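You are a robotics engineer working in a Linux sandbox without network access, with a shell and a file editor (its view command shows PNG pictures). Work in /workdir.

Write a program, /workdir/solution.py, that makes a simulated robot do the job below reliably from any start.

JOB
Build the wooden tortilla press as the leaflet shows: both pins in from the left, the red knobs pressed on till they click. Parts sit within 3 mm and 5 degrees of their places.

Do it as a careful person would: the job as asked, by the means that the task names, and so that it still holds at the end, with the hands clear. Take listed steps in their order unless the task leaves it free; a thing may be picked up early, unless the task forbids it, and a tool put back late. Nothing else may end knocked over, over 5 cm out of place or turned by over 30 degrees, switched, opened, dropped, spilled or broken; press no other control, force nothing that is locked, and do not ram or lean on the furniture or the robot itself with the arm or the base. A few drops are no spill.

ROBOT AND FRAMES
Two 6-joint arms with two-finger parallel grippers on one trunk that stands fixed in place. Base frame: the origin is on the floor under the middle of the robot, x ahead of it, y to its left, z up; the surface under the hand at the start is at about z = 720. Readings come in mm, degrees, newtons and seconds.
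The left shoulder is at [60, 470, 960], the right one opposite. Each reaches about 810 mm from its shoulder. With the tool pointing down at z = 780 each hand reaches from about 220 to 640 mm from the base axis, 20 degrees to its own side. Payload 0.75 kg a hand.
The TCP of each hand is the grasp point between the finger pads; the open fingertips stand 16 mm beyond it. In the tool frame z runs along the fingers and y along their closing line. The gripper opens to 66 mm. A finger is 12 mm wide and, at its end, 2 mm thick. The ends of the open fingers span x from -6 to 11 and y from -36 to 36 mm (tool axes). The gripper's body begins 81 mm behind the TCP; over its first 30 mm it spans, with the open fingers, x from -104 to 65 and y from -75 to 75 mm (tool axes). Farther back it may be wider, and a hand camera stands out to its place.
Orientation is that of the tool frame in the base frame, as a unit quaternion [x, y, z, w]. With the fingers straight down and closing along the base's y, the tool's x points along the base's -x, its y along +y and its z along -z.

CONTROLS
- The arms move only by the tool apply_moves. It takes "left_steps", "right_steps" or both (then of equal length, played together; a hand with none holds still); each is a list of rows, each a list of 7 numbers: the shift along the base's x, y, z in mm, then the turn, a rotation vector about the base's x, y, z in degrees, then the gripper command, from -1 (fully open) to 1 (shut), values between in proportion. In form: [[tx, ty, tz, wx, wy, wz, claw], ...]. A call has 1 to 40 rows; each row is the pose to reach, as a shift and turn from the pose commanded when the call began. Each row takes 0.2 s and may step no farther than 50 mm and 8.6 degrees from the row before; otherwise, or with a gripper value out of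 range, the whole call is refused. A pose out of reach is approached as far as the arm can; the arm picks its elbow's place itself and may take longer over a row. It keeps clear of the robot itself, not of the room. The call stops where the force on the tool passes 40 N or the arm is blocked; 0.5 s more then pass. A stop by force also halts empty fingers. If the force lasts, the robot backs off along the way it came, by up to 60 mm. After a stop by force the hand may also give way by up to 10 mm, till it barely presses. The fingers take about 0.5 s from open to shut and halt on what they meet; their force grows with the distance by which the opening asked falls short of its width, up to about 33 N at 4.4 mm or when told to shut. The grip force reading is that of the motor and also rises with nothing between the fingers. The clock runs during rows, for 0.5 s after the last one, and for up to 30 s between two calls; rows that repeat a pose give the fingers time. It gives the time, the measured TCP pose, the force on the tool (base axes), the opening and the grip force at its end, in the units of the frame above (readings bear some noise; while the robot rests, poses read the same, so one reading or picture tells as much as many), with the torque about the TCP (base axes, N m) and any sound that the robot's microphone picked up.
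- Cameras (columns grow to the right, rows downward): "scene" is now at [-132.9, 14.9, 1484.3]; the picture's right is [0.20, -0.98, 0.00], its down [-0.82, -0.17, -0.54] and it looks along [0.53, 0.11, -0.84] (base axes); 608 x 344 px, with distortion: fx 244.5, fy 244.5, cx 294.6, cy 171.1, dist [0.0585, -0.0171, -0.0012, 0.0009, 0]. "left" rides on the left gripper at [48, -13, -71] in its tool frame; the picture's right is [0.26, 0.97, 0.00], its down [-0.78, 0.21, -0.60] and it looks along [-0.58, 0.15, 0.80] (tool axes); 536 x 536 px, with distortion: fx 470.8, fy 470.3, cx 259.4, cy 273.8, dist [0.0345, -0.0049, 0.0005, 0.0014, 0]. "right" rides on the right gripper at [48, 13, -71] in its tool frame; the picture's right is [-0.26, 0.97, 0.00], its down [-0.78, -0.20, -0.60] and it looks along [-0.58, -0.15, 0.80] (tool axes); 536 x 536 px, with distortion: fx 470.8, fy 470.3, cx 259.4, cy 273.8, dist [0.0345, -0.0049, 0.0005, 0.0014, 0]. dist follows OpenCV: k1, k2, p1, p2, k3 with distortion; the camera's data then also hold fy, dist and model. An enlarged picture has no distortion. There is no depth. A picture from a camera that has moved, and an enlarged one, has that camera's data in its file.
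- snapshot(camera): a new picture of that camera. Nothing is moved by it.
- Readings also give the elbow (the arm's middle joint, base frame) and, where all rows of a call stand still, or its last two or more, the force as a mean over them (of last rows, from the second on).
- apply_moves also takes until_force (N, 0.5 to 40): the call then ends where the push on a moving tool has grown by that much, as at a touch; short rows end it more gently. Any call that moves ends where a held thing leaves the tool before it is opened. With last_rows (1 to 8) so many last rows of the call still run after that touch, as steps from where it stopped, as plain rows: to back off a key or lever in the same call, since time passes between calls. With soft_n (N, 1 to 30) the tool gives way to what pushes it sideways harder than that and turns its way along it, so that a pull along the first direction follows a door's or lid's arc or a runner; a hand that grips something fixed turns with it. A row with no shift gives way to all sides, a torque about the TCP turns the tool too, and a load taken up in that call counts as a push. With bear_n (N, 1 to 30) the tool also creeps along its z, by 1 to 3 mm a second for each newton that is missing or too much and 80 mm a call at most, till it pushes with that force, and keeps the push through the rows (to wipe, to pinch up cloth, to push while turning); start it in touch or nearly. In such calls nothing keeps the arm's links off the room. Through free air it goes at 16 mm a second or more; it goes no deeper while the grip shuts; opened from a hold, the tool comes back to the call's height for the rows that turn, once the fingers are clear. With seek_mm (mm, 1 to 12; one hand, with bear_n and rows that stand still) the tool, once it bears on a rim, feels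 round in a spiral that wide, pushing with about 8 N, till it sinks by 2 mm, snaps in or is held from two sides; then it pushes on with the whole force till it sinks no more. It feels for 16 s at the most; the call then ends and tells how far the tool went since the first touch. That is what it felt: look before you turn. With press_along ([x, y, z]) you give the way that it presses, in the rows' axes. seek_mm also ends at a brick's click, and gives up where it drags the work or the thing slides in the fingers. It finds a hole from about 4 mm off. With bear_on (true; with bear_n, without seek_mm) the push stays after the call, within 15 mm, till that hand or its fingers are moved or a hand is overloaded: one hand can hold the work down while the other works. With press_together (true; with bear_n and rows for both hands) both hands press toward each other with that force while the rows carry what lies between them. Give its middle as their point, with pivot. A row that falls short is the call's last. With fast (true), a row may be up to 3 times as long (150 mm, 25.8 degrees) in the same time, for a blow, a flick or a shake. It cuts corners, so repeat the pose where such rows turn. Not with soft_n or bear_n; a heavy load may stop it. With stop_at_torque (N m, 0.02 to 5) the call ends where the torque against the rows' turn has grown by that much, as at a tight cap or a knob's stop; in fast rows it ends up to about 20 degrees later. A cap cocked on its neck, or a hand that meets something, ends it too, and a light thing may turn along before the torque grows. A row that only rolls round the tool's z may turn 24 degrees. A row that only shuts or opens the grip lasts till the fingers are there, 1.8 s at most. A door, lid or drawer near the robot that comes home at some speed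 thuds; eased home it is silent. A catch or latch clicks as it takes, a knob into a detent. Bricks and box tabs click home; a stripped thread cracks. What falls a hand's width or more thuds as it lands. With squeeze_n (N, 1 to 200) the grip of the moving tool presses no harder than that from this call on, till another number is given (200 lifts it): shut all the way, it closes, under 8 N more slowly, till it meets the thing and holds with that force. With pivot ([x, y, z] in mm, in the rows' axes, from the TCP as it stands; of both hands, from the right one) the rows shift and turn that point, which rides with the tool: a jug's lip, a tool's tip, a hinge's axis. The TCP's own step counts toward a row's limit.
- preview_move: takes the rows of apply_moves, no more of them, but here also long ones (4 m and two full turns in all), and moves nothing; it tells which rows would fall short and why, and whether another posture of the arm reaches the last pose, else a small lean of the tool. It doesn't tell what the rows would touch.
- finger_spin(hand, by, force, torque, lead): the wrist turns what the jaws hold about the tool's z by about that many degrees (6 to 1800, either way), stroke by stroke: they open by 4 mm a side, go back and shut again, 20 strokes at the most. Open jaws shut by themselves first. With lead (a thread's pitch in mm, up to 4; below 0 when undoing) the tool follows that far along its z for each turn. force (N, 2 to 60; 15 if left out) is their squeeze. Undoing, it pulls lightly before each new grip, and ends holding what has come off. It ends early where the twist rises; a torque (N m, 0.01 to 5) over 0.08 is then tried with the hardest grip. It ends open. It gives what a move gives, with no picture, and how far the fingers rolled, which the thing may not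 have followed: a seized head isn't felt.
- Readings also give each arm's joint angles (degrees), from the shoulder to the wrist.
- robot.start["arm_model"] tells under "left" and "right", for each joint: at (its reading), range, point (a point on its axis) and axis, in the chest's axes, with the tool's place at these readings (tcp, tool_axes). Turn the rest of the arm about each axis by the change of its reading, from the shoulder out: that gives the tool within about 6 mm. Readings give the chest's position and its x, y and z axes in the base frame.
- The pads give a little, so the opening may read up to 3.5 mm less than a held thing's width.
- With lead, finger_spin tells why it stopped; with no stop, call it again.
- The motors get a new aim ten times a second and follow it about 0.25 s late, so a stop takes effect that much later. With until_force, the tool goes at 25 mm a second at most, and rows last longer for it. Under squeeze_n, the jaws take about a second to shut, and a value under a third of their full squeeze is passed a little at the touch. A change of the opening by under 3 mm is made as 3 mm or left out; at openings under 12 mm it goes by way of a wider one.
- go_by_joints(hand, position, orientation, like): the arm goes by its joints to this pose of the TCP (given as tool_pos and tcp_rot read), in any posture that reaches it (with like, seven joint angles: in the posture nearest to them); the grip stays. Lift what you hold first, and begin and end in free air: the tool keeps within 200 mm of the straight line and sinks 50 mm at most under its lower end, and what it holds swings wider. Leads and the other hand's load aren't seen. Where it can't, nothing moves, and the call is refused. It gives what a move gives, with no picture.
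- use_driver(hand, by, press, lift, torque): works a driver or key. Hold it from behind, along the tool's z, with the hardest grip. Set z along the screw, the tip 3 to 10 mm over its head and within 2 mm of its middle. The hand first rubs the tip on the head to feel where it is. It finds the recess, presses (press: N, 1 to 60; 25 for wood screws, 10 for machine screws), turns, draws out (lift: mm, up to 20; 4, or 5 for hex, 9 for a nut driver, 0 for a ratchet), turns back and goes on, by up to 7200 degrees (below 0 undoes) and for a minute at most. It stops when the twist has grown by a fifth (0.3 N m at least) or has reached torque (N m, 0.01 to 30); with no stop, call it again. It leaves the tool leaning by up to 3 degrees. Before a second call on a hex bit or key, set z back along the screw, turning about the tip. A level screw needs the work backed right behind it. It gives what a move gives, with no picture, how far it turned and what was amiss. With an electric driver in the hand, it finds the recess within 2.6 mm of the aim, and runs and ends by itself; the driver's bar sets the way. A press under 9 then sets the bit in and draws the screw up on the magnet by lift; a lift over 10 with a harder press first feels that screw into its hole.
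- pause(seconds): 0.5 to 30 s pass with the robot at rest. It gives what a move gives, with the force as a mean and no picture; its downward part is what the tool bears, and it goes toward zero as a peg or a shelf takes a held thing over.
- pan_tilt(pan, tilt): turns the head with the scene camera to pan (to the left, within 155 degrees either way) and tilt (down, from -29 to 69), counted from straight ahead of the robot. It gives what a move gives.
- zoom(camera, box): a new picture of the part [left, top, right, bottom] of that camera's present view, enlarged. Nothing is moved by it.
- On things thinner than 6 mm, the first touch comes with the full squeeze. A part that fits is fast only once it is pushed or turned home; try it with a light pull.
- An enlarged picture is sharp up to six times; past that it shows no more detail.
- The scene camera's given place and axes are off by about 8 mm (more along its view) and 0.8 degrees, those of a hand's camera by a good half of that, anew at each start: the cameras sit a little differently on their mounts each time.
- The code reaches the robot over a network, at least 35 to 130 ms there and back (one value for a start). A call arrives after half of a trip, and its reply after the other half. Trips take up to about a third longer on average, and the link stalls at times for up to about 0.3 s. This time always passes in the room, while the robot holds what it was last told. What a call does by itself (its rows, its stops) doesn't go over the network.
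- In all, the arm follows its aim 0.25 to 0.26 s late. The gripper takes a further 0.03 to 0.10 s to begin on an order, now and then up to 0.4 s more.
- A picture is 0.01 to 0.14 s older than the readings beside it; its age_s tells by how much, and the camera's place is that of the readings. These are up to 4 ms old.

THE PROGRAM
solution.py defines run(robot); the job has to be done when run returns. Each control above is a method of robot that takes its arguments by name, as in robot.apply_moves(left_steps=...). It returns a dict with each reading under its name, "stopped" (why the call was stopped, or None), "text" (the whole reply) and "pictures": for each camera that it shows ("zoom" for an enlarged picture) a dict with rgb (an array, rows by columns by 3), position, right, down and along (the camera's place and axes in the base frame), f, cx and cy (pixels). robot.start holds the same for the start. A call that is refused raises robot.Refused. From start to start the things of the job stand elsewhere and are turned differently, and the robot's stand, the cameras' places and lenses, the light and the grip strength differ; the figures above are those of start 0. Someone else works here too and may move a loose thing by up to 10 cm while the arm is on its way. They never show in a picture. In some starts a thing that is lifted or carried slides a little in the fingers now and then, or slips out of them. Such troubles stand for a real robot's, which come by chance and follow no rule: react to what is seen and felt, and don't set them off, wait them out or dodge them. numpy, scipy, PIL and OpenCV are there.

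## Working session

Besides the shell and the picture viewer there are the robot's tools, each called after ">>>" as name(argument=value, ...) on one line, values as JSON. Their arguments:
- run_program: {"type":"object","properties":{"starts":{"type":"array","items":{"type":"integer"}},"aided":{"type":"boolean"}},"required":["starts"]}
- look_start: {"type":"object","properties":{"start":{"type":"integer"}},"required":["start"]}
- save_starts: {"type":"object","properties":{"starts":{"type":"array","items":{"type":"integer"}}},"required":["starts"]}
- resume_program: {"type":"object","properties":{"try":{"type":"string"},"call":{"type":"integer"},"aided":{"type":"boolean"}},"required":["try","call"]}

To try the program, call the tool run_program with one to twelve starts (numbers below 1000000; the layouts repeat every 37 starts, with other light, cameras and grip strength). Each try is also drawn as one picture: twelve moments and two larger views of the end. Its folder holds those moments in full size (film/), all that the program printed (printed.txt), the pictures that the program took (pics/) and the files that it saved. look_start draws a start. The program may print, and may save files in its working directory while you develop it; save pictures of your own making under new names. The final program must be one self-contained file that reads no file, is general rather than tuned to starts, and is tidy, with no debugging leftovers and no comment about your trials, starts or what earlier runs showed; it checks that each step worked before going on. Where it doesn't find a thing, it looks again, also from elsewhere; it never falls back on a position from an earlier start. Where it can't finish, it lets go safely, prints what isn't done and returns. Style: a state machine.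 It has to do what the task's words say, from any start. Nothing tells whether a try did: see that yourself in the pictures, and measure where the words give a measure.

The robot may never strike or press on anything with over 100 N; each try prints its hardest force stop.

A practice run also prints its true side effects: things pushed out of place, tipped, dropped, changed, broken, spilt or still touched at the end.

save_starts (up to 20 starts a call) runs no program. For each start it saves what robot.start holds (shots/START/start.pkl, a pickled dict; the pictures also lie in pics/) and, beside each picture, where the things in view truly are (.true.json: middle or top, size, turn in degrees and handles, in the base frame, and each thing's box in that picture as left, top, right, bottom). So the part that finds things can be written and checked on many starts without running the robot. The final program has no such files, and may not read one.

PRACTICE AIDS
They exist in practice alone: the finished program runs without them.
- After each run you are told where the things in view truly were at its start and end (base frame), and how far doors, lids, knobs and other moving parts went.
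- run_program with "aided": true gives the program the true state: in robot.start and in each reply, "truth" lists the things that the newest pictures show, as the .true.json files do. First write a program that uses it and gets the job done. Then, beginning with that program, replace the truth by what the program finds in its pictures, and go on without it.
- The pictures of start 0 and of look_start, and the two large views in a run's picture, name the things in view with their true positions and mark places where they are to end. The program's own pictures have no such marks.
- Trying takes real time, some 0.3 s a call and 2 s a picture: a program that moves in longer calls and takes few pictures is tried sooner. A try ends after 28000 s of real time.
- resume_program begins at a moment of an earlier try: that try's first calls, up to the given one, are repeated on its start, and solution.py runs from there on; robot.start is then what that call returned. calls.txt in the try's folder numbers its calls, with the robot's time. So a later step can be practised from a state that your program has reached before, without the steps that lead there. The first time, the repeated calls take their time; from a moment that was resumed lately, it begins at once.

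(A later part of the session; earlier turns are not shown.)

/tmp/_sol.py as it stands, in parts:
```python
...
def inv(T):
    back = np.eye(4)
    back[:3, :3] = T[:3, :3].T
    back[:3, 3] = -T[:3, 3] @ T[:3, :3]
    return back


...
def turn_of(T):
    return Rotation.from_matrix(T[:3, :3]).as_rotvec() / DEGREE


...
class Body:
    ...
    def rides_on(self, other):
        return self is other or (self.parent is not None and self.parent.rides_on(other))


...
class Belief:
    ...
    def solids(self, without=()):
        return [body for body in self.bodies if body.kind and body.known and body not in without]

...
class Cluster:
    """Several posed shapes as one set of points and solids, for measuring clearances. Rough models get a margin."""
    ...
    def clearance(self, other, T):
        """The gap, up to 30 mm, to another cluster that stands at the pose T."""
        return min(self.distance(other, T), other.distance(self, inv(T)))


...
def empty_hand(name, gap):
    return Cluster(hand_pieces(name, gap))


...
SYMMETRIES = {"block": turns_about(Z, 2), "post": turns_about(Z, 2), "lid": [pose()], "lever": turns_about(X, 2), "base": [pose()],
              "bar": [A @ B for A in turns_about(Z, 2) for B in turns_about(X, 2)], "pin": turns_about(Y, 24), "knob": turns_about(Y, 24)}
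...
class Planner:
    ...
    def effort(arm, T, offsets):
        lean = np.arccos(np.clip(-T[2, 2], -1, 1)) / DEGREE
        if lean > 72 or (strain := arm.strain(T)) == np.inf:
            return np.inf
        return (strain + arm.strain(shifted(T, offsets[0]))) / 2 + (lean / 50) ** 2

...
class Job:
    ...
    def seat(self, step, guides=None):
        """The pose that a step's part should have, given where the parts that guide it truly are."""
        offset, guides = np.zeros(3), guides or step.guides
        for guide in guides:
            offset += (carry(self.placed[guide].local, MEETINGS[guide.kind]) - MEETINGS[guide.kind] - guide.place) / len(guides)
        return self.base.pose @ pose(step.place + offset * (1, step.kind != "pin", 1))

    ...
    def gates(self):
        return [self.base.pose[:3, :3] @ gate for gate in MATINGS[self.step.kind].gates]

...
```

```bash
cd /workdir; cat src/f_bench.py; cat dev/x4.py; cat dev/cfg.py; cat dev/fresh.sh dev/res.sh dev/show.sh dev/s.sh dev/ed.py
```

```text
# ------------------------------------------------------------------------------------------------ the things on the table

def turns_about(axis, count):
    return [pose(turn=axis * 360 * k / count) for k in range(count)]


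# The rotations that leave a part looking the same, and the directions in a part that can point up when it rests.
SYMMETRIES = {"block": turns_about(Z, 2), "post": turns_about(Z, 2), "lid": [pose()], "lever": turns_about(X, 2), "base": [pose()],
              "bar": [A @ B for A in turns_about(Z, 2) for B in turns_about(X, 2)], "pin": turns_about(Y, 24), "knob": turns_about(Y, 24)}
UPWARD = {"block": [Z, X, Y, -Z], "post": [Z, X, Y, -Z], "lid": [Z], "lever": [Z, Y], "bar": [Z, Y], "base": [Z],
          "pin": [unit(Z + Y / 14), -Y], "knob": [Z, Y, -Y]}


def resting_poses(kind, up, step):
    """A part at rest on z = 0 with its middle over the origin, in all headings that look different."""
    shape, axis = SHAPES[kind], np.cross(up, Z)
    T = pose(turn=(unit(axis) if axis.any() else X) * np.arccos(up[2]) / DEGREE)
    T[:3, 3] = -np.r_[carry(T, shape.middle)[:2], carry(T, shape.skin)[:, 2].min()]
    period = 360 / sum(np.allclose(carry(S, up), up) for S in SYMMETRIES[kind])
    return [pose(turn=heading * Z) @ T for heading in np.linspace(0, period, int(np.ceil(period / step)), endpoint=False)]


def mismatch(kind, A, B):
    """The distance between the middles of a part at two poses, and the least angle between them."""
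    middle = SHAPES[kind].middle
    angles = [np.arccos(np.clip((np.trace((inv(A) @ B @ S)[:3, :3]) - 1) / 2, -1, 1)) for S in SYMMETRIES[kind]]
    if kind in ("pin", "knob"):
        angles = [np.arccos(np.clip(A[:3, 1] @ B[:3, 1], -1, 1))]
    return length(carry(A, middle) - carry(B, middle)), min(angles) / DEGREE


def distinct(kind, poses, distance, angle, most=7):
    """The first few of the poses that differ from each other by a distance or by an angle."""
    kept = []
    for T in poses:
        if all(np.any(np.greater(mismatch(kind, T, other), (distance, angle))) for other in kept):
            kept.append(T)
        if len(kept) == most:
            break
    return kept


def resting_base(along, tipping=(-145, -112)):
    """The pose of the base, in the board's axes, when its middle is drawn out to `along`.

    It rides on the near brackets with its far edge on the board, and tips on the way till its near edge is on the table.
    """
    if along > -1.2:
        return pose((along, 0, BASE_THICKNESS))
    tilts = -(BRACKET_HEIGHT + BOARD_THICKNESS) / max(-11 - along, 100), BRACKET_HEIGHT / max(241 + along, 100)
    tilt = np.interp(along, tipping, tilts)
    return pose((along, 0, BRACKET_HEIGHT - (along + 126) * tilt), tilt / DEGREE * Y) @ pose(BASE_THICKNESS * Z)


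class Bench:
    """The board, the base and the loose parts, and the search for them."""

    def __init__(self, rig):
        self.belief = belief = rig.belief
        self.rig, self.room = rig, rig.room
        self.board = belief.add(Body("board", rig.room, pose((560, 0, TABLE_Z + BOARD_THICKNESS))), spread((45, 45, 3), (0.2, 0.2, 2)))
        self.base = belief.add(Body("base", self.board, pose(BASE_THICKNESS * Z)), spread((0.8, 0.8, 0.1), (0.05, 0.05, 0.4)))
        for kind in ("leaflet", "shirt"):
            belief.add(Body(kind, self.board))
        self.parts = [belief.add(Body(kind, self.board, pose(place)), spread(1, 1))
                      for kind, places in STOCK.items() for place in places or [(0, 400, 0)]]
        for part in self.parts:
            part.known = False

    @property
    def things(self):
        return [body for body in (self.board, self.base, *self.parts) if body.known]

    @property
    def base_ends(self):
        """The middles of the base's near and far lower edge, in the board's axes."""
        return carry(self.base.local, [(-120, 0, -BASE_THICKNESS), (120, 0, -BASE_THICKNESS)])

    @property
    def along(self):
        return self.base_ends[:, 0].mean()

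    @property
    def base_is_home(self):
        return self.along > -2.5 and self.base_ends[:, 2].max() < 2.5

    def floors(self, spots):
        """The points over these spots on which a thing could rest: the level ones, and those on the press, with its tilt."""
        origins, depth = np.c_[spots, np.full(len(spots), TABLE_Z + 200)], np.full(len(spots), 205.0)
        tilted = np.zeros(len(spots), bool)
        for body in self.things:
            if body.root is self.room:
                back = inv(body.pose)
                reach = SHAPES[body.kind].cast(carry(back, origins), -back[:3, 2])
                tilted, depth = np.where(reach < depth, body.rides_on(self.base), tilted), np.minimum(depth, reach)
        points = origins - np.outer(depth, Z)
        return (points[~tilted], pose()), (points[tilted], pose(turn=turn_of(self.base.pose)))

    def guesses(self, kind, search, centre, radius):
        """Poses in which a part could rest near a point, the most likely first."""
        step, found = 1.6 * search.coarse, []
        inner = list(PATCHES[kind].values())[0].mean(axis=0)
        for (spots, tilt), up in itertools.product(self.floors(grid(centre[:2] - radius, centre[:2] + radius, step)), UPWARD[kind]):
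            poses = [tilt @ T for T in resting_poses(kind, up, step / SHAPES[kind].size / DEGREE) if len(spots)]
            for T in poses:
                if T is poses[0] or length(inner - SHAPES[kind].middle) > 12:
                    shifts = spots[search.tinted(kind, spots + carry(T, inner))]
                if len(shifts):
                    merit = search.rate(kind, T, shifts)[0]
                    found += [(merit[i], shifted(T, shifts[i])) for i in np.argsort(-merit)[:4]]
        return [T for merit, T in sorted(found, key=lambda guess: -guess[0]) if merit > 0.05]

    def overlaps(self, body, T):
        shape = SHAPES[body.kind]
        core = carry(T, (shape.skin + shape.middle) / 2)
        return any(SHAPES[other.kind].gap(carry(inv(other.pose), core)) < 0 for other in self.things if other not in (self.board, body))

    def merit(self, body, views, shares):
        """How well the views bear out a body's pose, for each view's worth of it that is in sight."""
        merit, seen = Search(self.belief, views, [body], 1.2).weigh(body, shares.get(body, 0))
        return merit / max(seen, 0.1)

    def choose(self, body, views, guesses, parent, least):
        """Tries guesses (pose, deviations, their frame) and keeps the best one whose merit for each view is at least `least`."""
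        belief, judge = self.belief, Search(self.belief, views, [body], 1.2)
        saved, best = belief.save(), (0.0, None)
        for T, deviations, frame in guesses:
            belief.put(body, parent, T, deviations, frame)
            counts = np.array(list(belief.fit(views, [body]).values())).reshape(-1, 2)
            merit, seen = judge.weigh(body, counts[:, 0] @ counts[:, 1] / max(counts[:, 0].sum(), 1))
            if merit > max(best[0], least * seen) and seen > 0.3 and not self.overlaps(body, body.pose):
                best = (merit, belief.save())
            belief.restore(saved)
        belief.restore(best[1] or saved)
        for view in views:
            view.pose = view.camera.pose
        return best[1] is not None

    def find_again(self, part, views):
        """Searches the views for a part that is not quite where it was."""
        before, part.known = part.pose, False
        return (self.choose(part, views, [(before, spread(3, 3), pose(part.middle))], part.parent, 0.55)
                or self.find_in_stock(part, views) or self.find(part, views, part.middle, 125))

    def find_in_stock(self, part, views):
        places = [self.board.pose @ pose(place) for place in STOCK[part.kind]]
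        guesses = [(T, spread((0.8, 0.8, 0.3), (0.6, 0.6, 1.5)), T) for T in places if not self.overlaps(part, T)]
        return self.choose(part, views, guesses, self.board, 0.38)

    def find(self, part, views, centre, radius):
        """Searches the views for a part that is not known at present, and tells whether it was found."""
        shape, least = SHAPES[part.kind], 0.68 if part.kind in ("block", "post", "bar", "lid") else 0.58
        coarse, tilt = max(3.0, shape.size / 14), 4 if part.kind == "bar" else 1.5
        poses = self.guesses(part.kind, Search(self.belief, views, (), coarse), centre, radius)
        poses = distinct(part.kind, (T for T in poses if not self.overlaps(part, T)), 3 * coarse, 25)
        flat, leaning = spread((coarse, coarse, 0.6 * tilt), (tilt, tilt, 6)), spread((2 * coarse, 2 * coarse, 8), (12, 12, 9))
        return any(self.choose(part, views, [(T, deviations, pose(carry(T, shape.middle))) for T in poses[:count]], self.board, least)
                   for deviations, count in ((flat, 7), (leaning, 3)))

    def base_guesses(self, views):
        """Poses for the base along the whole track on which it is drawn out, the most likely first."""
        search = Search(self.belief, views, [body for body in self.things if body.rides_on(self.base)], 5.0)
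        asides, guesses = grid((0, -36, 0), (0, 36, 0), 6), []
        track = [*(resting_base(along, (-110, -109)) for along in range(-240, -110, 6)),
                 *(resting_base(along, (-146, -145)) for along in range(-144, 1, 6))]
        for rest, yaw in itertools.product(track, range(-12, 13, 3)):
            T = self.board.pose @ rest @ pose(turn=yaw * Z)
            merit = search.rate("base", T, asides)[0]
            guesses.append((merit.max(), shifted(T, asides[merit.argmax()])))
        return [T for _, T in sorted(guesses, key=lambda guess: -guess[0])]

    def fit_base(self, views, guesses, least):
        """Fits the base from guesses (pose, deviations). Gives the shares of the best fit if it shows enough of its edges."""
        saved, best = self.belief.save(), (least, None, None)
        for T, deviations in guesses:
            self.belief.put(self.base, self.board, T, deviations)
            shares = self.rig.look(views, self.things)
            if shares.get(self.base, 0) > best[0]:
                best = (shares[self.base] + 0.03, shares, self.belief.save())
            self.belief.restore(saved)
        self.belief.restore(best[2] or saved)
        return best[1]

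    def find_base(self, views):
        """Searches the views for the base, first near where it was. Gives the shares of the fit."""
        near = [(self.base.pose, scale * spread((1, 1.3, 0.3), (0.4, 0.3, 0.5))) for scale in (0.5, 3, 8)]
        shares = (self.fit_base(views, near, 0.6)
                  or self.fit_base(views, [(T, spread((4, 4, 2), (1, 2.5, 2))) for T in self.base_guesses(views)[:4]], 0.72))
        if not shares:
            raise Trouble("the base is not to be seen")
        return shares

    def find_in_hand(self, arm, views, shares):
        """Searches the views for a better pose of a part that may have slid or swung in the fingers. Tells whether it is seen."""
        part, pads, found = arm.held, arm.pose @ pose(FINGERTIP - 6 * Z), []
        search, slides = Search(self.belief, views, [part], 2.5), grid((-32, 0, -20), (32, 0, 32), 4) @ pads[:3, :3].T
        for swing in range(-90, 91, 6):
            T = pads @ pose(turn=swing * Y) @ inv(pads) @ part.pose
            merit = search.rate(part.kind, T, slides)[0]
            found += [(merit[i], shifted(T, slides[i])) for i in np.argsort(-merit)[:3]]
        pinched = [T for _, T in sorted(found, key=lambda guess: -guess[0]) if SHAPES[part.kind].gap((inv(T) @ pads)[None, :3, 3]) < 8]
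        guesses = [(T, spread((2.5, 0.4, 2.5), (0.8, 3.5, 0.8)), pads) for T in [part.pose, *distinct(part.kind, pinched, 7, 10)[:3]]]
        present = self.merit(part, views, shares)
        return self.choose(part, views, guesses, arm.tool, max(0.3, present + 0.08)) or present > 0.3

# ---- dev wrapper
_CFG = dict(stop=None, resume=None)
def _rel(job, body):
    T = inv(job.base.pose) @ body.pose
    return '%s %s' % (T[:3, 3], turn_of(T))
def _wrap(cls, name, after=None):
    f = getattr(cls, name)
    def g(s, *a, **k):
        n0 = _DEV['n']
        try: r = f(s, *a, **k)
        except Trouble as e:
            _say('  !', name, e); raise
        if after: after(s, r, n0, *a, **k)
        return r
    setattr(cls, name, g)
def _sd(job, body, other, point): return np.sqrt(np.diag(job.belief.doubt(body, other, point)))
def _after_watch(s, r, n0, moved):
    arm = s.arm; part = arm.held; nose = carry(part.pose, MATINGS[part.kind].nose)
    _say('  watch', r, 'nose', carry(inv(s.seat(s.step)), nose) - MATINGS[part.kind].nose, 'ang %.1f' % s.misfit(s.step, part)[2], 'sd', _sd(s, part, s.base, nose), 'F', arm.force, 'gap', arm.gap)
_wrap(Job, 'watch', _after_watch)
_wrap(Job, 'look_at_base', lambda s, r, n0, *a: _say('  base', s.base.local[:3, 3], turn_of(s.base.local), 'ends', s.bench.base_ends.round(1).tolist()))
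_wrap(Job, 'plan', lambda s, r, n0, parts: _say('  plan', r[0].kind, r[0].middle, r[1].arm.name, 'cost %.1f+%.1f' % (r[1].cost, r[1].grasp.cost), 'z', r[1].tool[:3, 2].round(2).tolist(), 'open', r[1].opening, 'tip', carry(r[1].grasp.pose, FINGERTIP)))
_wrap(Job, 'release', lambda s, r, n0, st, part, parent: _say('  released', _rel(s, part)))
_wrap(Rig, 'settle', lambda s, r, n0, arm, T, nose=FINGERTIP, *a, **k: _say('  settle', arm.name[0], _DEV['n'] - n0, 'calls miss', carry(T, nose) - carry(arm.pose, nose), 'ang %.1f' % apart(T, arm.pose)[1], 'F', arm.force))
_wrap(Rig, 'press', lambda s, r, n0, goals, *a, **k: _say('  press', _DEV['n'] - n0, 'calls', *('%s miss %s F %s' % (arm.name[0], carry(T, nose) - carry(arm.pose, nose), arm.force) for arm, (T, nose, _) in goals.items())))
_wrap(Rig, 'grip', lambda s, r, n0, arm, opening: _say('  grip', arm.name[0], opening, '->', arm.gap))
_wrap(Rig, 'travel', lambda s, r, n0, arm, T: _say('  travel', arm.name[0], carry(arm.pose, FINGERTIP), 'miss %.1f %.1f' % apart(T, arm.pose), 'q', arm.q.round(0)))
class _Stop(Exception): pass
_NAMES = dict(block='hinge block', post='lever post', lid='press lid', bar='pressure bar', lever='press lever', pin='steel pin', knob='red knob', base='press base')
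def _truth(s, every):
    things = _DEV['truth']['things'] if isinstance(_DEV['truth'], dict) else _DEV['truth']
    out = []
    for part in [s.base, *list(s.placed.values())[0 if every else -2:]]:
        same = [np.array(t.get('centre', (0, 0, 0))) - part.middle for t in things if t['name'] == _NAMES[part.kind]]
        if same and min(map(length, same)) < 25: out.append('%s %s' % (part.kind, min(same, key=length)))
    _say('  truth-belief', *out)
def _state(name):
    f = getattr(Job, name)
    def g(s):
        _say('=====', name, s.step.name, s.attempts.get((s.state, s.step)), 'cpu %.0f' % _time.process_time())
        if name in ('next_step', 'return_base', 'report'):
            for step, part in list(s.placed.items())[-1 if name == 'next_step' else 0:]:
                _say('  placed', step.name, _rel(s, part), 'misfit', np.array(s.misfit(step, part)))
        if name in ('next_step', 'return_base', 'report') and _DEV['truth']: _truth(s, name != 'next_step')
        _dump('state%04d_%s' % (_DEV['n'], name), s)
        if _CFG['stop'] and _CFG['stop'](s, name): raise _Stop
        try: return f(s)
        except Trouble as e:
            _say('  TROUBLE', e); raise
    setattr(Job, name, g)
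for _n in 'survey draw_base next_step pick set_aside mate push_home let_go return_base report'.split(): _state(_n)
def run(robot):
    _register()
    if _CFG['resume']:
        job = _pickle.load(open(_CFG['resume'], 'rb')); job.rig.robot = robot
        new = {s.name: s for s in STEPS}; job.step = new[job.step.name]; job.attempts = {}
        job.placed = {new[s.name]: p for s, p in job.placed.items()}; job.clicked = {new[s.name] for s in job.clicked}
        _DEV['n'] = int(_os.path.basename(_CFG['resume'])[5:9])
        if _CFG.get('fix'): _CFG['fix'](job)
    else: job = Job(robot)
    _DEV['job'] = job
    try: job.run()
    except _Stop: _say('stopped by request')
    except Exception:
        import traceback; _say(traceback.format_exc()); raise
_CFG['stop'] = lambda s, name: s.attempts.get((s.state, s.step), 0) > 4 and name not in ('next_step','return_base')
#!/bin/bash
cd /workdir; echo "_CFG['stop'] = lambda s, name: s.attempts.get((s.state, s.step), 0) > 4 and name not in ('next_step','return_base')" > dev/cfg.py; dev/build.sh dev/x4.py dev/cfg.py
#!/bin/bash
# res.sh RUN CALL_STATE [stop-expression] [fix-body]
cd /workdir; r=$1; [[ $r == *_* ]] && d=$(printf %03d ${r%_*})_start${r#*_} || d=$(printf %03d $r)_*; f=$(ls /workdir/runs/$d/st/state$2*.pkl | head -1); echo $f
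cat > dev/cfg.py <<EOT
_CFG['stop'] = lambda s, name: (s.attempts.get((s.state, s.step), 0) > 3 and name not in ('next_step', 'return_base')) or (${3:-False})
_CFG['resume'] = '$f'
def _fix(job):
    ${4:-pass}
_CFG['fix'] = _fix
EOT
dev/build.sh dev/x4.py dev/cfg.py
#!/bin/bash
# show.sh RUN[_startN] from to : condensed log
r=$1; [[ $r == *_* ]] && d=$(printf %03d ${r%_*})_start${r#*_} || d=$(printf %03d $r)_*
awk -v a=${2:-0} -v b=${3:-99999} '$1>=a && $1<=b' /workdir/runs/$d/dev.txt | grep -v "${4:- look 0\| look 1\|   base \[}" | sed 's/  */ /g; s/\[ /[/g' | cut -c1-${5:-190}
#!/bin/bash
# s.sh RUN_start from to kind : log with only the shares of base and this kind
/workdir/dev/show.sh $1 $2 $3 "${5:- base \[}" 400 | python3 -c "
import sys,re
for l in sys.stdin:
    l=l.rstrip()
    if ' look ' in l:
        a,b=l.split('|'); w=a.split(); l=' '.join(w[:4]+['%s %s'%(k,v) for k,v in zip(w[4::2],w[5::2]) if k in ('base',)+tuple('$4'.split(','))])
    l=re.sub(r' sd \[.*?\]','',l); l=re.sub(r'^ *(\d+) +\d+ ',r'\1 ',l)
    print(l[:150])"
def sub(f,a,b):
    f='/workdir/src/'+f;s=open(f).read(); assert s.count(a)==1,(f,a,s.count(a)); open(f,'w').write(s.replace(a,b))
def cut(f,a,b,new):
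    f='/workdir/src/'+f;s=open(f).read(); assert s.count(a)==1,(f,a,s.count(a)); i=s.index(a); j=s.index(b,i) if b else len(s); open(f,'w').write(s[:i]+new+s[j:])
```

```bash
cd /workdir; sed -n 60,240p src/b_shapes.py; cat dev/t_lp.py; cat dev/sol.py
```

```text
        self.line(a, b, radius=radius).line(b, a, radius=radius)
        for end, normal, wanted in zip((a, b), (-axis, axis), rims):
            if wanted:
                self.ring(end, normal, radius, rim=True)
        across, angles = np.roll(np.abs(axis), 1), np.arange(12) * np.pi / 6
        around = np.outer(np.cos(angles), across) + np.outer(np.sin(angles), np.cross(axis, across))
        return self.solid([*(a + radius * around), *(b + radius * around)], [*around, axis, -axis], 0.1 * radius)

    def wedge(self, tip, root):
        """The solid between two quadrangles, with its edges at the tip and along the sides."""
        tip, root = np.array(tip, float), np.array(root, float)
        corners = np.vstack([tip, root])
        faces = unit(np.cross(np.roll(tip, -1, axis=0) - tip, root - tip))
        faces *= np.sign(np.sum(faces * (tip - corners.mean(axis=0)), axis=1))[:, None]
        for i in range(4):
            self.line(tip[i], root[i], faces[i - 1], faces[i]).line(tip[i], tip[(i + 1) % 4], faces[i], Z)
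        return self.solid(corners, [*faces, Z, -Z])

    def finish(self):
        rows = np.array(self.rows, float).reshape(-1, 14)
        self.points, self.tangents, self.face1, self.face2 = np.split(rows[:, :12], 4, axis=1)
        self.radii, self.ridges = rows[:, 12], rows[:, 13] > 0
        self.outward = self.face1 + self.face2
        self.skin = np.vstack([(self.points + unit(self.outward) * self.radii[:, None])[::2], self.corners])
        self.middle = (self.skin.min(axis=0) + self.skin.max(axis=0)) / 2
        self.size = length(self.skin - self.middle).max()
        return self

    def contour(self, eye):
        """Where the edges appear from a viewpoint, and which of them face it."""
        sight = unit(eye - self.points)
        facing1, facing2 = np.sum(sight * self.face1, axis=1), np.sum(sight * self.face2, axis=1)
        offset = unit(np.cross(self.tangents, sight))
        offset *= np.where(np.sum(offset * self.outward, axis=1) < 0, -1, 1)[:, None]
        inner = (facing1 > 0) & (facing2 > 0)
        offset[inner] = unit(self.outward[inner])
        return self.points + offset * self.radii[:, None], ~self.outward.any(axis=1) | (np.maximum(facing1, facing2) > 0.1)

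    def hides(self, eye, points, margin=0.0):
        """Which points are hidden from the viewpoint by the solids, grown by a margin."""
        hidden, rays = np.zeros(len(points), bool), eye - points
        for normals, bounds, centre, size, radius in self.solids:
            share = np.clip(np.sum((centre - points) * rays, axis=1) / np.sum(rays * rays, axis=1), 0, 1)
            near = np.flatnonzero(length(points + share[:, None] * rays - centre) < size + margin)
            if len(near):
                rate = rays[near] @ normals.T
                rate[np.abs(rate) < 1e-9] = 1e-9
                cross = (bounds + margin - 0.1 - 0.45 * radius - points[near] @ normals.T) / rate
                hidden[near] |= np.where(rate > 0, cross, 1).min(axis=1).clip(max=1) > np.where(rate < 0, cross, 0).max(axis=1).clip(min=0)
        return hidden

    def cast(self, origins, rays):
        """How far along each ray the first solid begins."""
        origins, rays = np.broadcast_arrays(origins, rays)
        depth = np.full(len(rays), np.inf)
        for normals, bounds, centre, size, _ in self.solids:
            near = np.flatnonzero(length(np.cross(rays, centre - origins)) < size)
            rate = rays[near] @ normals.T
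            rate[np.abs(rate) < 1e-9] = 1e-9
            cross = (bounds - origins[near] @ normals.T) / rate
            enter, leave = np.where(rate < 0, cross, -np.inf).max(axis=1), np.where(rate > 0, cross, np.inf).min(axis=1)
            hit = (enter < leave) & (enter > 0)
            depth[near[hit]] = np.minimum(depth[near[hit]], enter[hit])
        return depth

    def gap(self, points):
        """About how far the nearest of the points is from the solids; below zero if it is inside."""
        if not len(points):
            return np.inf
        return min((points @ normals.T - bounds).max(axis=1).min() for normals, bounds, *_ in self.solids)


# The board's origin lies on its top under the middle of the base, and the base's in the middle of its own top.
TABLE_Z, BOARD_THICKNESS, BASE_THICKNESS, BRACKET_HEIGHT, TENON = 720.0, 9.0, 28.0, 8.0, 14.0
FAR_MORTISE, NEAR_MORTISE = np.array([100.0, 31.5, 0.0]), np.array([-100.0, 27.5, 0.0])
BLOCK_HOLE, POST_HOLE, LID_HOLE, LEVER_HOLE = 28.2 * Z, 64.5 * Z, np.array([84.2, 0, 28.2]), -101.0 * X
PIN_LENGTH, PIN_HEAD, KNOB_LENGTH = 98.0, 14.0, 19.0
FINGERTIP, WIDE_OPEN = np.array([2.8, 0.0, 16.0]), 66.0
STOCK = {"lid": [(0.7, -330.3, 0)], "lever": [(1, -195, 12)], "knob": [(40, -125.5, 14), (-40, -125.5, 14)],
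         "post": [(-100, 295, 14), (-34, 295, 14)], "block": [(34, 295, 14), (100, 295, 14)], "bar": [],
         "pin": [(40, 226, 16), (-40, 226, 16)]}


def board_shape():
    shape = Shape(5.0).box((-135, -430, -BOARD_THICKNESS), (135, 430, 0), without=[-Z])
    shape.box((-125, 273, 0), (125, 317, 12), without=[-Z])
    shape.bulk((-420, -700, -60), (330, 700, -BOARD_THICKNESS))
    shape.step = 3.0
    for sx, sy in itertools.product((-1, 1), (-1, 1)):
        for x, y in ((121, 56), (91, 86)):
            low, high = np.sort([[sx * x, sy * y, 0], [sx * 131, sy * 96, BRACKET_HEIGHT]], axis=0)
            shape.box(low, high, without=[-Z])
    for x, y, z in STOCK["pin"]:
        for dx, dy in itertools.product((-8.5, 8.5), (-16, -76)):
            shape.bulk((x + dx - 3, y + dy - 3, 0), (x + dx + 3, y + dy + 3, z))
    for x, y, z in STOCK["knob"]:
        for low, high, top in ((-12, -8.2, 6.8), (-8.2, 8.2, 3), (8.2, 12, 6.8)):
            shape.bulk((x + low, y - 21, 0), (x + high, y + 1.5, top))
    return shape


def base_shape():
    shape = Shape(3.0).box((-120, -85, -BASE_THICKNESS), (120, 85, 0), without=[-Z])
    shape.rectangle((-120.2, 0, -13.6), 60 * Y, 2.9 * Z, -X)
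    shape.ring(0.3 * Z, Z, 62, ridge=True).ring(0.3 * Z, Z, 36, ridge=True)
    shape.step = 1.5
    for side in (-1, 1):
        shape.rectangle(FAR_MORTISE * (1, side, 1), 11.5 * X, 6.5 * Y, Z)
        shape.rectangle(NEAR_MORTISE * (1, side, 1), 7.5 * X, 10.5 * Y, Z)
    return shape


def upright_shape(half, height, hole, tenon):
    """A hinge block or lever post, with the origin in the middle of its shoulder."""
    shape = Shape().box((-16, -half, 0), (16, half, height), 1.2)
    shape.box((-tenon[0], -tenon[1], 1.5 - TENON), (*tenon, 0), without=[Z, -Z])
    shape.rectangle(-TENON * Z, (tenon[0] - 1.5) * X, (tenon[1] - 1.5) * Y, -Z)
    return shape.ring(hole + half * Y, Y, 5.7).ring(hole - half * Y, -Y, 5.7)


def lid_shape():
    shape = Shape(3.0).box((-97.5, -85, 0), (66.6, 85, 17.6), 1.7).box((-89.4, -20, 17.6), (97.7, 20, 37.8), 1.7)
    for x in (-60, 10):
        shape.cylinder((x, 0, 37.8), (x, 0, 47), 3.75, (True, False))
    return shape.ring(LID_HOLE + 20 * Y, Y, 5.5).ring(LID_HOLE - 20 * Y, -Y, 5.5)


def lever_shape():
    shape = Shape(3.0).box((-115, -12, -12), (49.3, 12, 12), 1.9).box((49.3, -12, -12), (115, 12, 12), 5.0, without=[-X])
    return shape.ring(LEVER_HOLE + 12 * Y, Y, 6).ring(LEVER_HOLE - 12 * Y, -Y, 6)


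def bar_shape():
    shape = Shape().box((-52, -16, -7), (52, 16, 7), 1.2)
    for x, side in itertools.product((-35, 35), (-1, 1)):
        shape.ring((x, 0, 7 * side), side * Z, 4.55)
    return shape


def pin_shape():
    """The origin is under the head, and the tip points along -y."""
    shape = Shape(1.5).cylinder(0 * Y, PIN_HEAD * Y, 11).cylinder(-86 * Y, 0 * Y, 5, (False, False))
    return shape.cylinder(-95 * Y, -88 * Y, 3, (False, False)).bulk((-1.5, -PIN_LENGTH, -1.5), (1.5, -95, 1.5))


def knob_shape():
    """The origin is in the mouth of the hole, which faces +y."""
    shape = Shape(1.5).cylinder(-16 * Y, 0 * Y, 11).ring(-KNOB_LENGTH * Y, -Y, 8, rim=True).ring(0 * Y, Y, 4.1)
    return shape.bulk((-5.5, -KNOB_LENGTH, -5.5), (5.5, -16, 5.5))


def finger_section(back):
    """The corners of the finger on the tool's +y side, this far back from its tip, with the jaws shut."""
    low, high, inner, outer = -2.1 - 0.348 * back, 7.7 + 0.215 * back, 0.09 * back, 2.2 + 0.4 * back
    return [(x, y, FINGERTIP[2] - back) for x, y in ((low, inner), (high, inner), (high, outer), (low, outer))]


def knuckle_shape():
    shape = Shape(8.0).wedge(finger_section(50), [(-34, 6, -62), (30, 6, -62), (30, 33, -62), (-34, 33, -62)])
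    return shape.box((-34, 6, -81), (30, 33, -62))


def palm_shape(side):
    """The gripper's rail, its motor and wrist, the hand camera and the block opposite it."""
    shape = Shape(12.0).box((-30, -75, -111), (30, 75, -81)).box((-35, -30, -225), (35, 30, -111))
    shape.box((47, -13 * side - 12, -105), (72, -13 * side + 12, -73)).box((-104, -25, -160), (-35, 25, -105))
    return shape


SHAPES = {name: shape.finish() for name, shape in {
    "board": board_shape(), "base": base_shape(), "block": upright_shape(11, 44.2, BLOCK_HOLE, (11, 6)),
    "post": upright_shape(15, 80.2, POST_HOLE, (7, 10)), "lid": lid_shape(), "lever": lever_shape(), "bar": bar_shape(),
    "pin": pin_shape(), "knob": knob_shape(),
    "finger": Shape().wedge(finger_section(0), finger_section(50)), "knuckle": knuckle_shape(),
    "left": palm_shape(1), "right": palm_shape(-1), "forearm": Shape(15.0).box((-FOREARM, -35, -35), (0, 35, 35)),
    "platform": Shape(15.0).box((-60, -620, 775), (180, 620, 838), without=[-X, -Z]),
    "screen": Shape().bulk((-400, -200, -100), (400, 8, 400)),
    "shirt": Shape(15.0).box((-110, -650, -9), (110, -450, 70)),
    "leaflet": Shape(12.0).wedge([(265, -190, 260), (275, -190, 260), (275, 190, 260), (265, 190, 260)],
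                                 [(170, -190, -9), (370, -190, -9), (370, 190, -9), (170, 190, -9)])}.items()}

from sol import *
import sol,sys,re
sys.modules['sol']=sol
for tag in ('state0645_set_aside','state0669_set_aside'):
    job=state('29_6',tag); arm=job.arm; part=arm.held
    P=Planner(job.rig,job.bench,part); seat=job.seat(job.step)
    print('seat',seat[:3,3],'grasp tip',carry(inv(part.local),FINGERTIP),'planned',carry(arm.grasp.pose,FINGERTIP),'z',inv(part.local)[:3,2],arm.grasp.pose[:3,2])
    for name,g in (('planned',arm.grasp),('held',job.held_grasp())):
        print(name, (lambda s:s and round(s.cost,1))(P.stance(arm,g,seat,job.gates(),least=0.2)))
        for S in SYMMETRIES['pin']:
            T=seat@S@g.pose; e=P.effort(arm,T,job.gates())
            if e<np.inf:
                op=empty_hand(arm.name,30); back=standoff('pin',g.pose)
                print('   z',T[:3,2],'effort %.1f'%e,'back %.0f strain %.1f'%(back,arm.strain(T@pose(-back*Z))),'room',np.array([P.clutter.clearance(op,T),P.itself.clearance(op,g.pose),P.clutter.clearance(op,T@pose(-back*Z)),*(P.clutter.clearance(empty_hand(arm.name,22),shifted(T,o)) for o in (0*Z,*job.gates()))]))
"loads the sections of the solution as one module"
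import glob,sys,json,cv2,pickle,os,time
_src=''.join(open(f).read() for f in sorted(glob.glob('/workdir/src/[a-y]_*.py')))
if '\nclass Job' not in _src: _src+='\nclass Job: pass\n'
_dev=open('/workdir/src/z_dev.py').read();_src+=_dev[:_dev.index('_call = Rig.call')]+_dev[_dev.index('def _overlay'):_dev.index('def _montage')]
open('/tmp/_sol.py','w').write(_src)
exec(compile(_src,'/tmp/_sol.py','exec'),globals())
np.set_printoptions(precision=2,suppress=True,linewidth=170)
overlay=_overlay
def load_pic(f):
    j=json.load(open(f[:-4]+'.json'));im=cv2.imread(f)[:,:,::-1].copy()
    if 'dist' in j: im=cv2.undistort(im,np.array([[j['f'],0,j['cx']],[0,j.get('fy',j['f']),j['cy']],[0,0,1]]),np.array(j['dist'],float),None,np.array([[j['f'],0,j['cx']],[0,j['f'],j['cy']],[0,0,1]]))
    j['rgb']=im;return j
def save(f,ims,cols=None):
    if not isinstance(ims,list): ims=[ims]
    cols=cols or len(ims);h=max(i.shape[0] for i in ims);w=max(i.shape[1] for i in ims)
    M=np.zeros((h*((len(ims)+cols-1)//cols),w*cols,3),np.uint8)
    for k,i in enumerate(ims): M[k//cols*h:k//cols*h+i.shape[0],k%cols*w:k%cols*w+i.shape[1]]=i
    cv2.imwrite(f,M[:,:,::-1])
def dots(im,uv,c=(0,0,255)):
    for u in uv: cv2.circle(im,(int(round(u[0]*16)),int(round(u[1]*16))),12,c,-1,cv2.LINE_AA,4)
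def rundir(n): return glob.glob('/workdir/runs/%03d_%s'%(int(str(n).split('_')[0]),'start'+str(n).split('_')[1] if '_' in str(n) else '*'))[0]
def state(n,tag): return pickle.load(open(sorted(glob.glob(rundir(n)+'/st/*%s.pkl'%tag))[0],'rb'))
def log(n): return [json.loads(l) for l in open(rundir(n)+'/log.jsonl')]
SHAPES['heap']=SHAPES['shirt']
```

```bash
cd /workdir; cat >> dev/t_lp.py <<'E'
    g=arm.grasp
    best=min(SYMMETRIES['pin'],key=lambda S:P.effort(arm,seat@S@g.pose,job.gates()))
    T=seat@best@g.pose
    for b in job.belief.solids([part]):
        if b.rides_on(arm.tool): continue
        c=Cluster([(b.kind,b.pose)]).clearance(empty_hand(arm.name,22),T)
        if c<8: print(b.kind,b.known,c,(inv(job.base.pose)@b.pose)[:3,3],turn_of(inv(job.base.pose)@b.pose))
    print('seat local',(inv(job.base.pose)@seat)[:3,3])
E
cd dev; python3 t_lp.py | tail -40; cd ..; dev/s.sh 29_6 540 680 post,lever,pin | tail -70
```

```text
   z [-0.9  -0.25 -0.36] effort 3.0 back 35 strain 2.7 room [-9.19  4.42 -0.46 -9.19 30.   30.  ]
   z [ 0.89 -0.26 -0.38] effort 2.8 back 35 strain 0.8 room [-35.49   4.42 -39.38 -35.49 -35.91 -35.83]
   z [ 0.76 -0.26 -0.6 ] effort 2.0 back 35 strain 0.6 room [-35.26   4.42 -20.82 -35.26 -34.84 -34.91]
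   z [ 0.58 -0.26 -0.78] effort 1.8 back 35 strain 0.4 room [-13.39   4.42   8.04 -13.39 -12.97 -13.05]
   z [ 0.36 -0.26 -0.9 ] effort 2.2 back 35 strain 0.5 room [-2.87  4.42  7.23 -3.37 14.17 12.91]
held None
   z [ 0.11 -0.28 -0.95] effort 1.0 back 35 strain 0.1 room [-1.21  4.17 11.28 -3.19 29.18 30.  ]
   z [-0.14 -0.28 -0.95] effort 0.3 back 35 strain 0.1 room [-2.97  4.17  7.15 -2.97 30.   30.  ]
   z [-0.38 -0.28 -0.88] effort 0.6 back 35 strain 0.2 room [-2.75  4.17  8.15 -3.   30.   30.  ]
   z [-0.59 -0.27 -0.76] effort 1.0 back 35 strain 0.2 room [-2.88  4.17 11.06 -2.74 30.   30.  ]
   z [-0.77 -0.27 -0.58] effort 1.6 back 35 strain 0.4 room [-2.69  4.17  9.05 -2.81 30.   30.  ]
   z [-0.89 -0.27 -0.36] effort 2.9 back 35 strain 2.2 room [-9.57  4.17 -0.75 -9.57 30.   30.  ]
   z [ 0.88 -0.29 -0.38] effort 2.9 back 35 strain 0.8 room [-35.38   4.17 -39.81 -35.38 -35.8  -35.72]
   z [ 0.75 -0.28 -0.59] effort 2.1 back 35 strain 0.6 room [-35.7    4.17 -22.38 -35.7  -35.28 -35.35]
   z [ 0.57 -0.28 -0.77] effort 2.0 back 35 strain 0.6 room [-14.95   4.17   7.85 -14.95 -14.53 -14.6 ]
post True -3.2818832397460938 [-100.28   27.74    0.82] [-2.6   0.07  0.24]
seat local [-100.3    42.5    65.12]
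seat [267.19  52.52 815.02] grasp tip [  0.06   6.21 -11.49] planned [  0.   8. -11.] z [-0.   -0.02 -1.  ] [ 0. -0. -1.]
planned None
   z [ 0.12  0.   -0.99] effort 0.0 back 35 strain 0.0 room [-0.71  4.75  8.71 -4.09 30.   30.  ]
   z [-0.14  0.   -0.99] effort 0.1 back 35 strain 0.1 room [-2.22  4.75  4.45 -5.02 30.   30.  ]
   z [-0.39  0.01 -0.92] effort 0.4 back 35 strain 0.1 room [-3.18  4.75  6.46 -5.16 30.   30.  ]
   z [-0.62  0.01 -0.79] effort 0.8 back 35 strain 0.4 room [-4.32  4.75  8.08 -4.54 30.   28.54]
   z [-0.8   0.01 -0.6 ] effort 2.1 back 35 strain 4.1 room [-4.52  4.75 -4.34 -5.11 30.   24.69]
   z [ 0.92 -0.   -0.39] effort 2.4 back 35 strain 0.5 room [-32.53   4.75 -39.73 -32.53 -33.01 -32.92]
   z [ 0.79 -0.   -0.62] effort 1.5 back 35 strain 0.3 room [-35.95   4.75 -16.17 -35.95 -35.08 -35.23]
   z [ 0.6 -0.  -0.8] effort 0.8 back 35 strain 0.2 room [-8.12  4.75  6.64 -8.12 -7.64 -7.72]
   z [ 0.37  0.   -0.93] effort 0.3 back 35 strain 0.0 room [-2.64  4.75  4.94 -5.45 18.27 18.18]
held None
   z [ 0.12 -0.02 -0.99] effort 0.0 back 35 strain 0.0 room [-1.02  4.64  8.28 -4.3  30.   30.  ]
   z [-0.14 -0.02 -0.99] effort 0.1 back 35 strain 0.1 room [-2.76  4.64  4.42 -5.07 30.   30.  ]
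   z [-0.39 -0.01 -0.92] effort 0.4 back 35 strain 0.1 room [-3.89  4.64  6.34 -5.8  30.   30.  ]
   z [-0.62 -0.01 -0.79] effort 0.8 back 35 strain 0.3 room [-4.15  4.64  8.21 -6.15 30.   29.34]
   z [-0.8  -0.01 -0.6 ] effort 2.1 back 35 strain 3.5 room [-5.03  4.64 -3.53 -6.01 30.   25.5 ]
   z [ 0.92 -0.02 -0.39] effort 2.4 back 35 strain 0.5 room [-32.66   4.64 -39.88 -32.66 -33.14 -33.06]
   z [ 0.79 -0.02 -0.62] effort 1.6 back 35 strain 0.3 room [-35.91   4.64 -16.62 -35.91 -35.04 -35.19]
   z [ 0.6  -0.02 -0.8 ] effort 0.8 back 35 strain 0.2 room [-8.76  4.64  6.59 -8.76 -8.27 -8.36]
   z [ 0.37 -0.02 -0.93] effort 0.4 back 35 strain 0.0 room [-2.83  4.64  4.75 -5.25 17.76 17.66]
post True -4.090789794921875 [-100.29   27.72    0.88] [-2.53  0.28  0.21]
seat local [-100.18   42.5    65.18]
589 settle r 2 calls miss [-0.3 -0.3 0.1] ang 0.2 F [8.7 14.7 -5. ]
590 press 1 calls r miss [0.9 -0.6 0.9] F [-12.7 -20.9 -1. ]
591 press 1 calls r miss [0.6 -0.7 0.6] F [6.6 11.7 -4.1]
592 press 1 calls r miss [1.1 -0.6 2.2] F [-10.4 -18. -0.9]
595 look 0595_102 base 0.94 lever 0.74 post 0.89 post 0.93
595 watch True nose [-1. 0.3 3.1] ang 0.5 F [-10.4 -18. -0.9] gap 23.0
598 settle r 3 calls miss [0.1 -1. -1.5] ang 1.1 F [13.3 23. -4.1]
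599 press 1 calls r miss [1.6 1.1 1.8] F [-3.6 -4. 2.6]
600 press 1 calls r miss [1.7 1.1 0.2] F [-6.5 -11.2 3.5]
603 look 0603_103 base 0.96 lever 0.75 post 0.97 post 0.92
603 watch True nose [-2.1 -1. -0. ] ang 1.0 F [-6.5 -11.2 3.5] gap 23.0
604 grip r 38 -> 38.1
607 look 0607_104 base 0.92 lever 0.75 post 0.98 post 0.93
608 settle r 1 calls miss [0.4 -0.1 -0.1] ang 0.4 F [-2.9 -8.2 3.4]
609 grip r 0 -> 23.0
612 settle r 3 calls miss [0.7 -0.2 0.2] ang 0.5 F [13.6 24.8 -4.2]
613 grip r 38 -> 38.1
616 look 0616_105 base 0.91 lever 0.79 post 0.96 post 0.91
619 settle r 3 calls miss [0.3 -0.5 -1.2] ang 1.0 F [-13.4 -23.6 -0.3]
620 grip r 0 -> 23.5
623 settle r 3 calls miss [0. -1.1 0.4] ang 0.6 F [10.4 18. 3.5]
624 grip r 38 -> 38.4
627 look 0627_106 base 0.87 lever 0.76 post 0.80 post 0.96 pin 1.00
631 look 0631_107 base 0.90 lever 0.69 post 0.95 post 0.96 pin 0.72 pin 1.00
631 released [0.6 3.1 64.7] [0. -0. -0.]
631 ===== next_step lever 1 cpu 197
631 placed lever [0.6 3.1 64.7] [0. -0. -0.] misfit [-0.2 1.7 0.1]
631 ===== pick lever pin 1 cpu 197
631 plan pin [577.4 195.2 745.2] left cost 0.8+0.6 z [0.01, -0.25, -0.97] open 36 tip [0. 5.9 -7.7]
632 travel r [328.5 -470. 983.1] miss 9.2 2.0 q [-0. -16. 119. -1. 76. 4.]
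633 travel l [572.5 252.4 763.7] miss 8.3 0.9 q [18. 51. 65. 18. 61. -78.]
635 look 0635_108 base 0.88 lever 0.89 pin 0.75 pin 0.78
638 settle l 3 calls miss [0.9 -0.4 2.7] ang 0.3 F [-2.7 0.6 -8.1]
641 settle l 2 calls miss [-0.3 -0.3 -0.3] ang 0.2 F [22.6 -8.7 -7.8]
642 grip l 0 -> 20.4
643 ===== mate lever pin 1 cpu 214
645 look 0645_109 base 0.88 lever 0.83 pin 0.79 pin 0.78
645 watch True nose [303.7 188.6 -69.6] ang 1.9 F [2.8 -0.1 -9.9] gap 20.2
645 ===== set_aside lever pin 1 cpu 216
646 travel l [497.2 243.5 779.6] miss 2.7 0.3 q [21. 36. 90. 22. 49. -82.]
647 settle l 1 calls miss [0.4 0.3 -0.8] ang 0.2 F [4.3 -1.9 4.1]
649 look 0649_110 base 0.92 lever 0.93 pin 0.76 pin 0.77
649 watch True nose [221.7 186.6 -52.4] ang 1.5 F [4.3 -1.9 4.1] gap 20.2
651 settle l 2 calls miss [0.9 -0.5 0.8] ang 0.3 F [2.5 0. 2.2]
653 look 0653_111 base 0.93 lever 0.92 pin 0.83 pin 0.81
653 watch True nose [218.1 187.4 -85.9] ang 0.8 F [2.5 0. 2.2] gap 20.2
655 press 2 calls l miss [-0.8 0.7 -3.9] F [15.2 -5.5 -1.5]
656 grip l 36 -> 36.4
659 look 0659_112 base 0.90 lever 0.88 post 0.93 post 0.99 pin 0.89 pin 0.80
659 released [118.2 229. -31. ] [-0.3 6.7 0.3]
659 ===== next_step lever pin 1 cpu 225
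659 placed lever [0.6 3.1 64.6] [0. 0. -0.] misfit [-0.4 1.9 0. ]
659 ===== pick lever pin 2 cpu 225
659 plan pin [496.6 195.7 746. ] left cost 0.7+0.0 z [0.0, -0.0, -1.0] open 36 tip [0. 8. -11.]
660 travel l [496.1 244.9 770. ] miss 1.0 0.3 q [27. 41. 82. 2. 57. -64.]
662 look 0662_113 base 0.89 lever 0.84 post 0.92 post 0.99 pin 0.89 pin 0.77
662 settle l 0 calls miss [0.6 0.5 -0.4] ang 0.2 F [-18.8 9.6 2.6]
665 settle l 2 calls miss [0. 1. -0.4] ang 0.3 F [-2.7 1.5 -0.6]
666 grip l 0 -> 20.2
667 ===== mate lever pin 2 cpu 243
669 look 0669_114 base 0.91 lever 0.85 pin 0.84 pin 0.81
669 watch True nose [222.6 188. -60.3] ang 0.9 F [-2.8 1.5 -10.1] gap 20.2
669 ===== set_aside lever pin 2 cpu 245
670 travel l [494.7 243.6 775.9] miss 2.0 0.2 q [27. 40. 83. 3. 57. -64.]
672 settle l 2 calls miss [0.2 0.6 -1.2] ang 0.4 F [-4.5 1. 3.5]
674 look 0674_115 base 0.91 lever 0.84 pin 0.83 pin 0.82
674 watch True nose [223.1 186.5 -54.5] ang 1.0 F [-4.5 1. 3.5] gap 20.2
678 settle l 4 calls miss [0.5 -0.3 0.9] ang 0.4 F [-5.7 4. 2.3]
680 look 0680_116 base 0.91 lever 0.81 post 0.90 pin 0.91 pin 0.79
680 watch True nose [218. 187.3 -87.2] ang 0.2 F [-5.7 4. 2.3] gap 20.2
```

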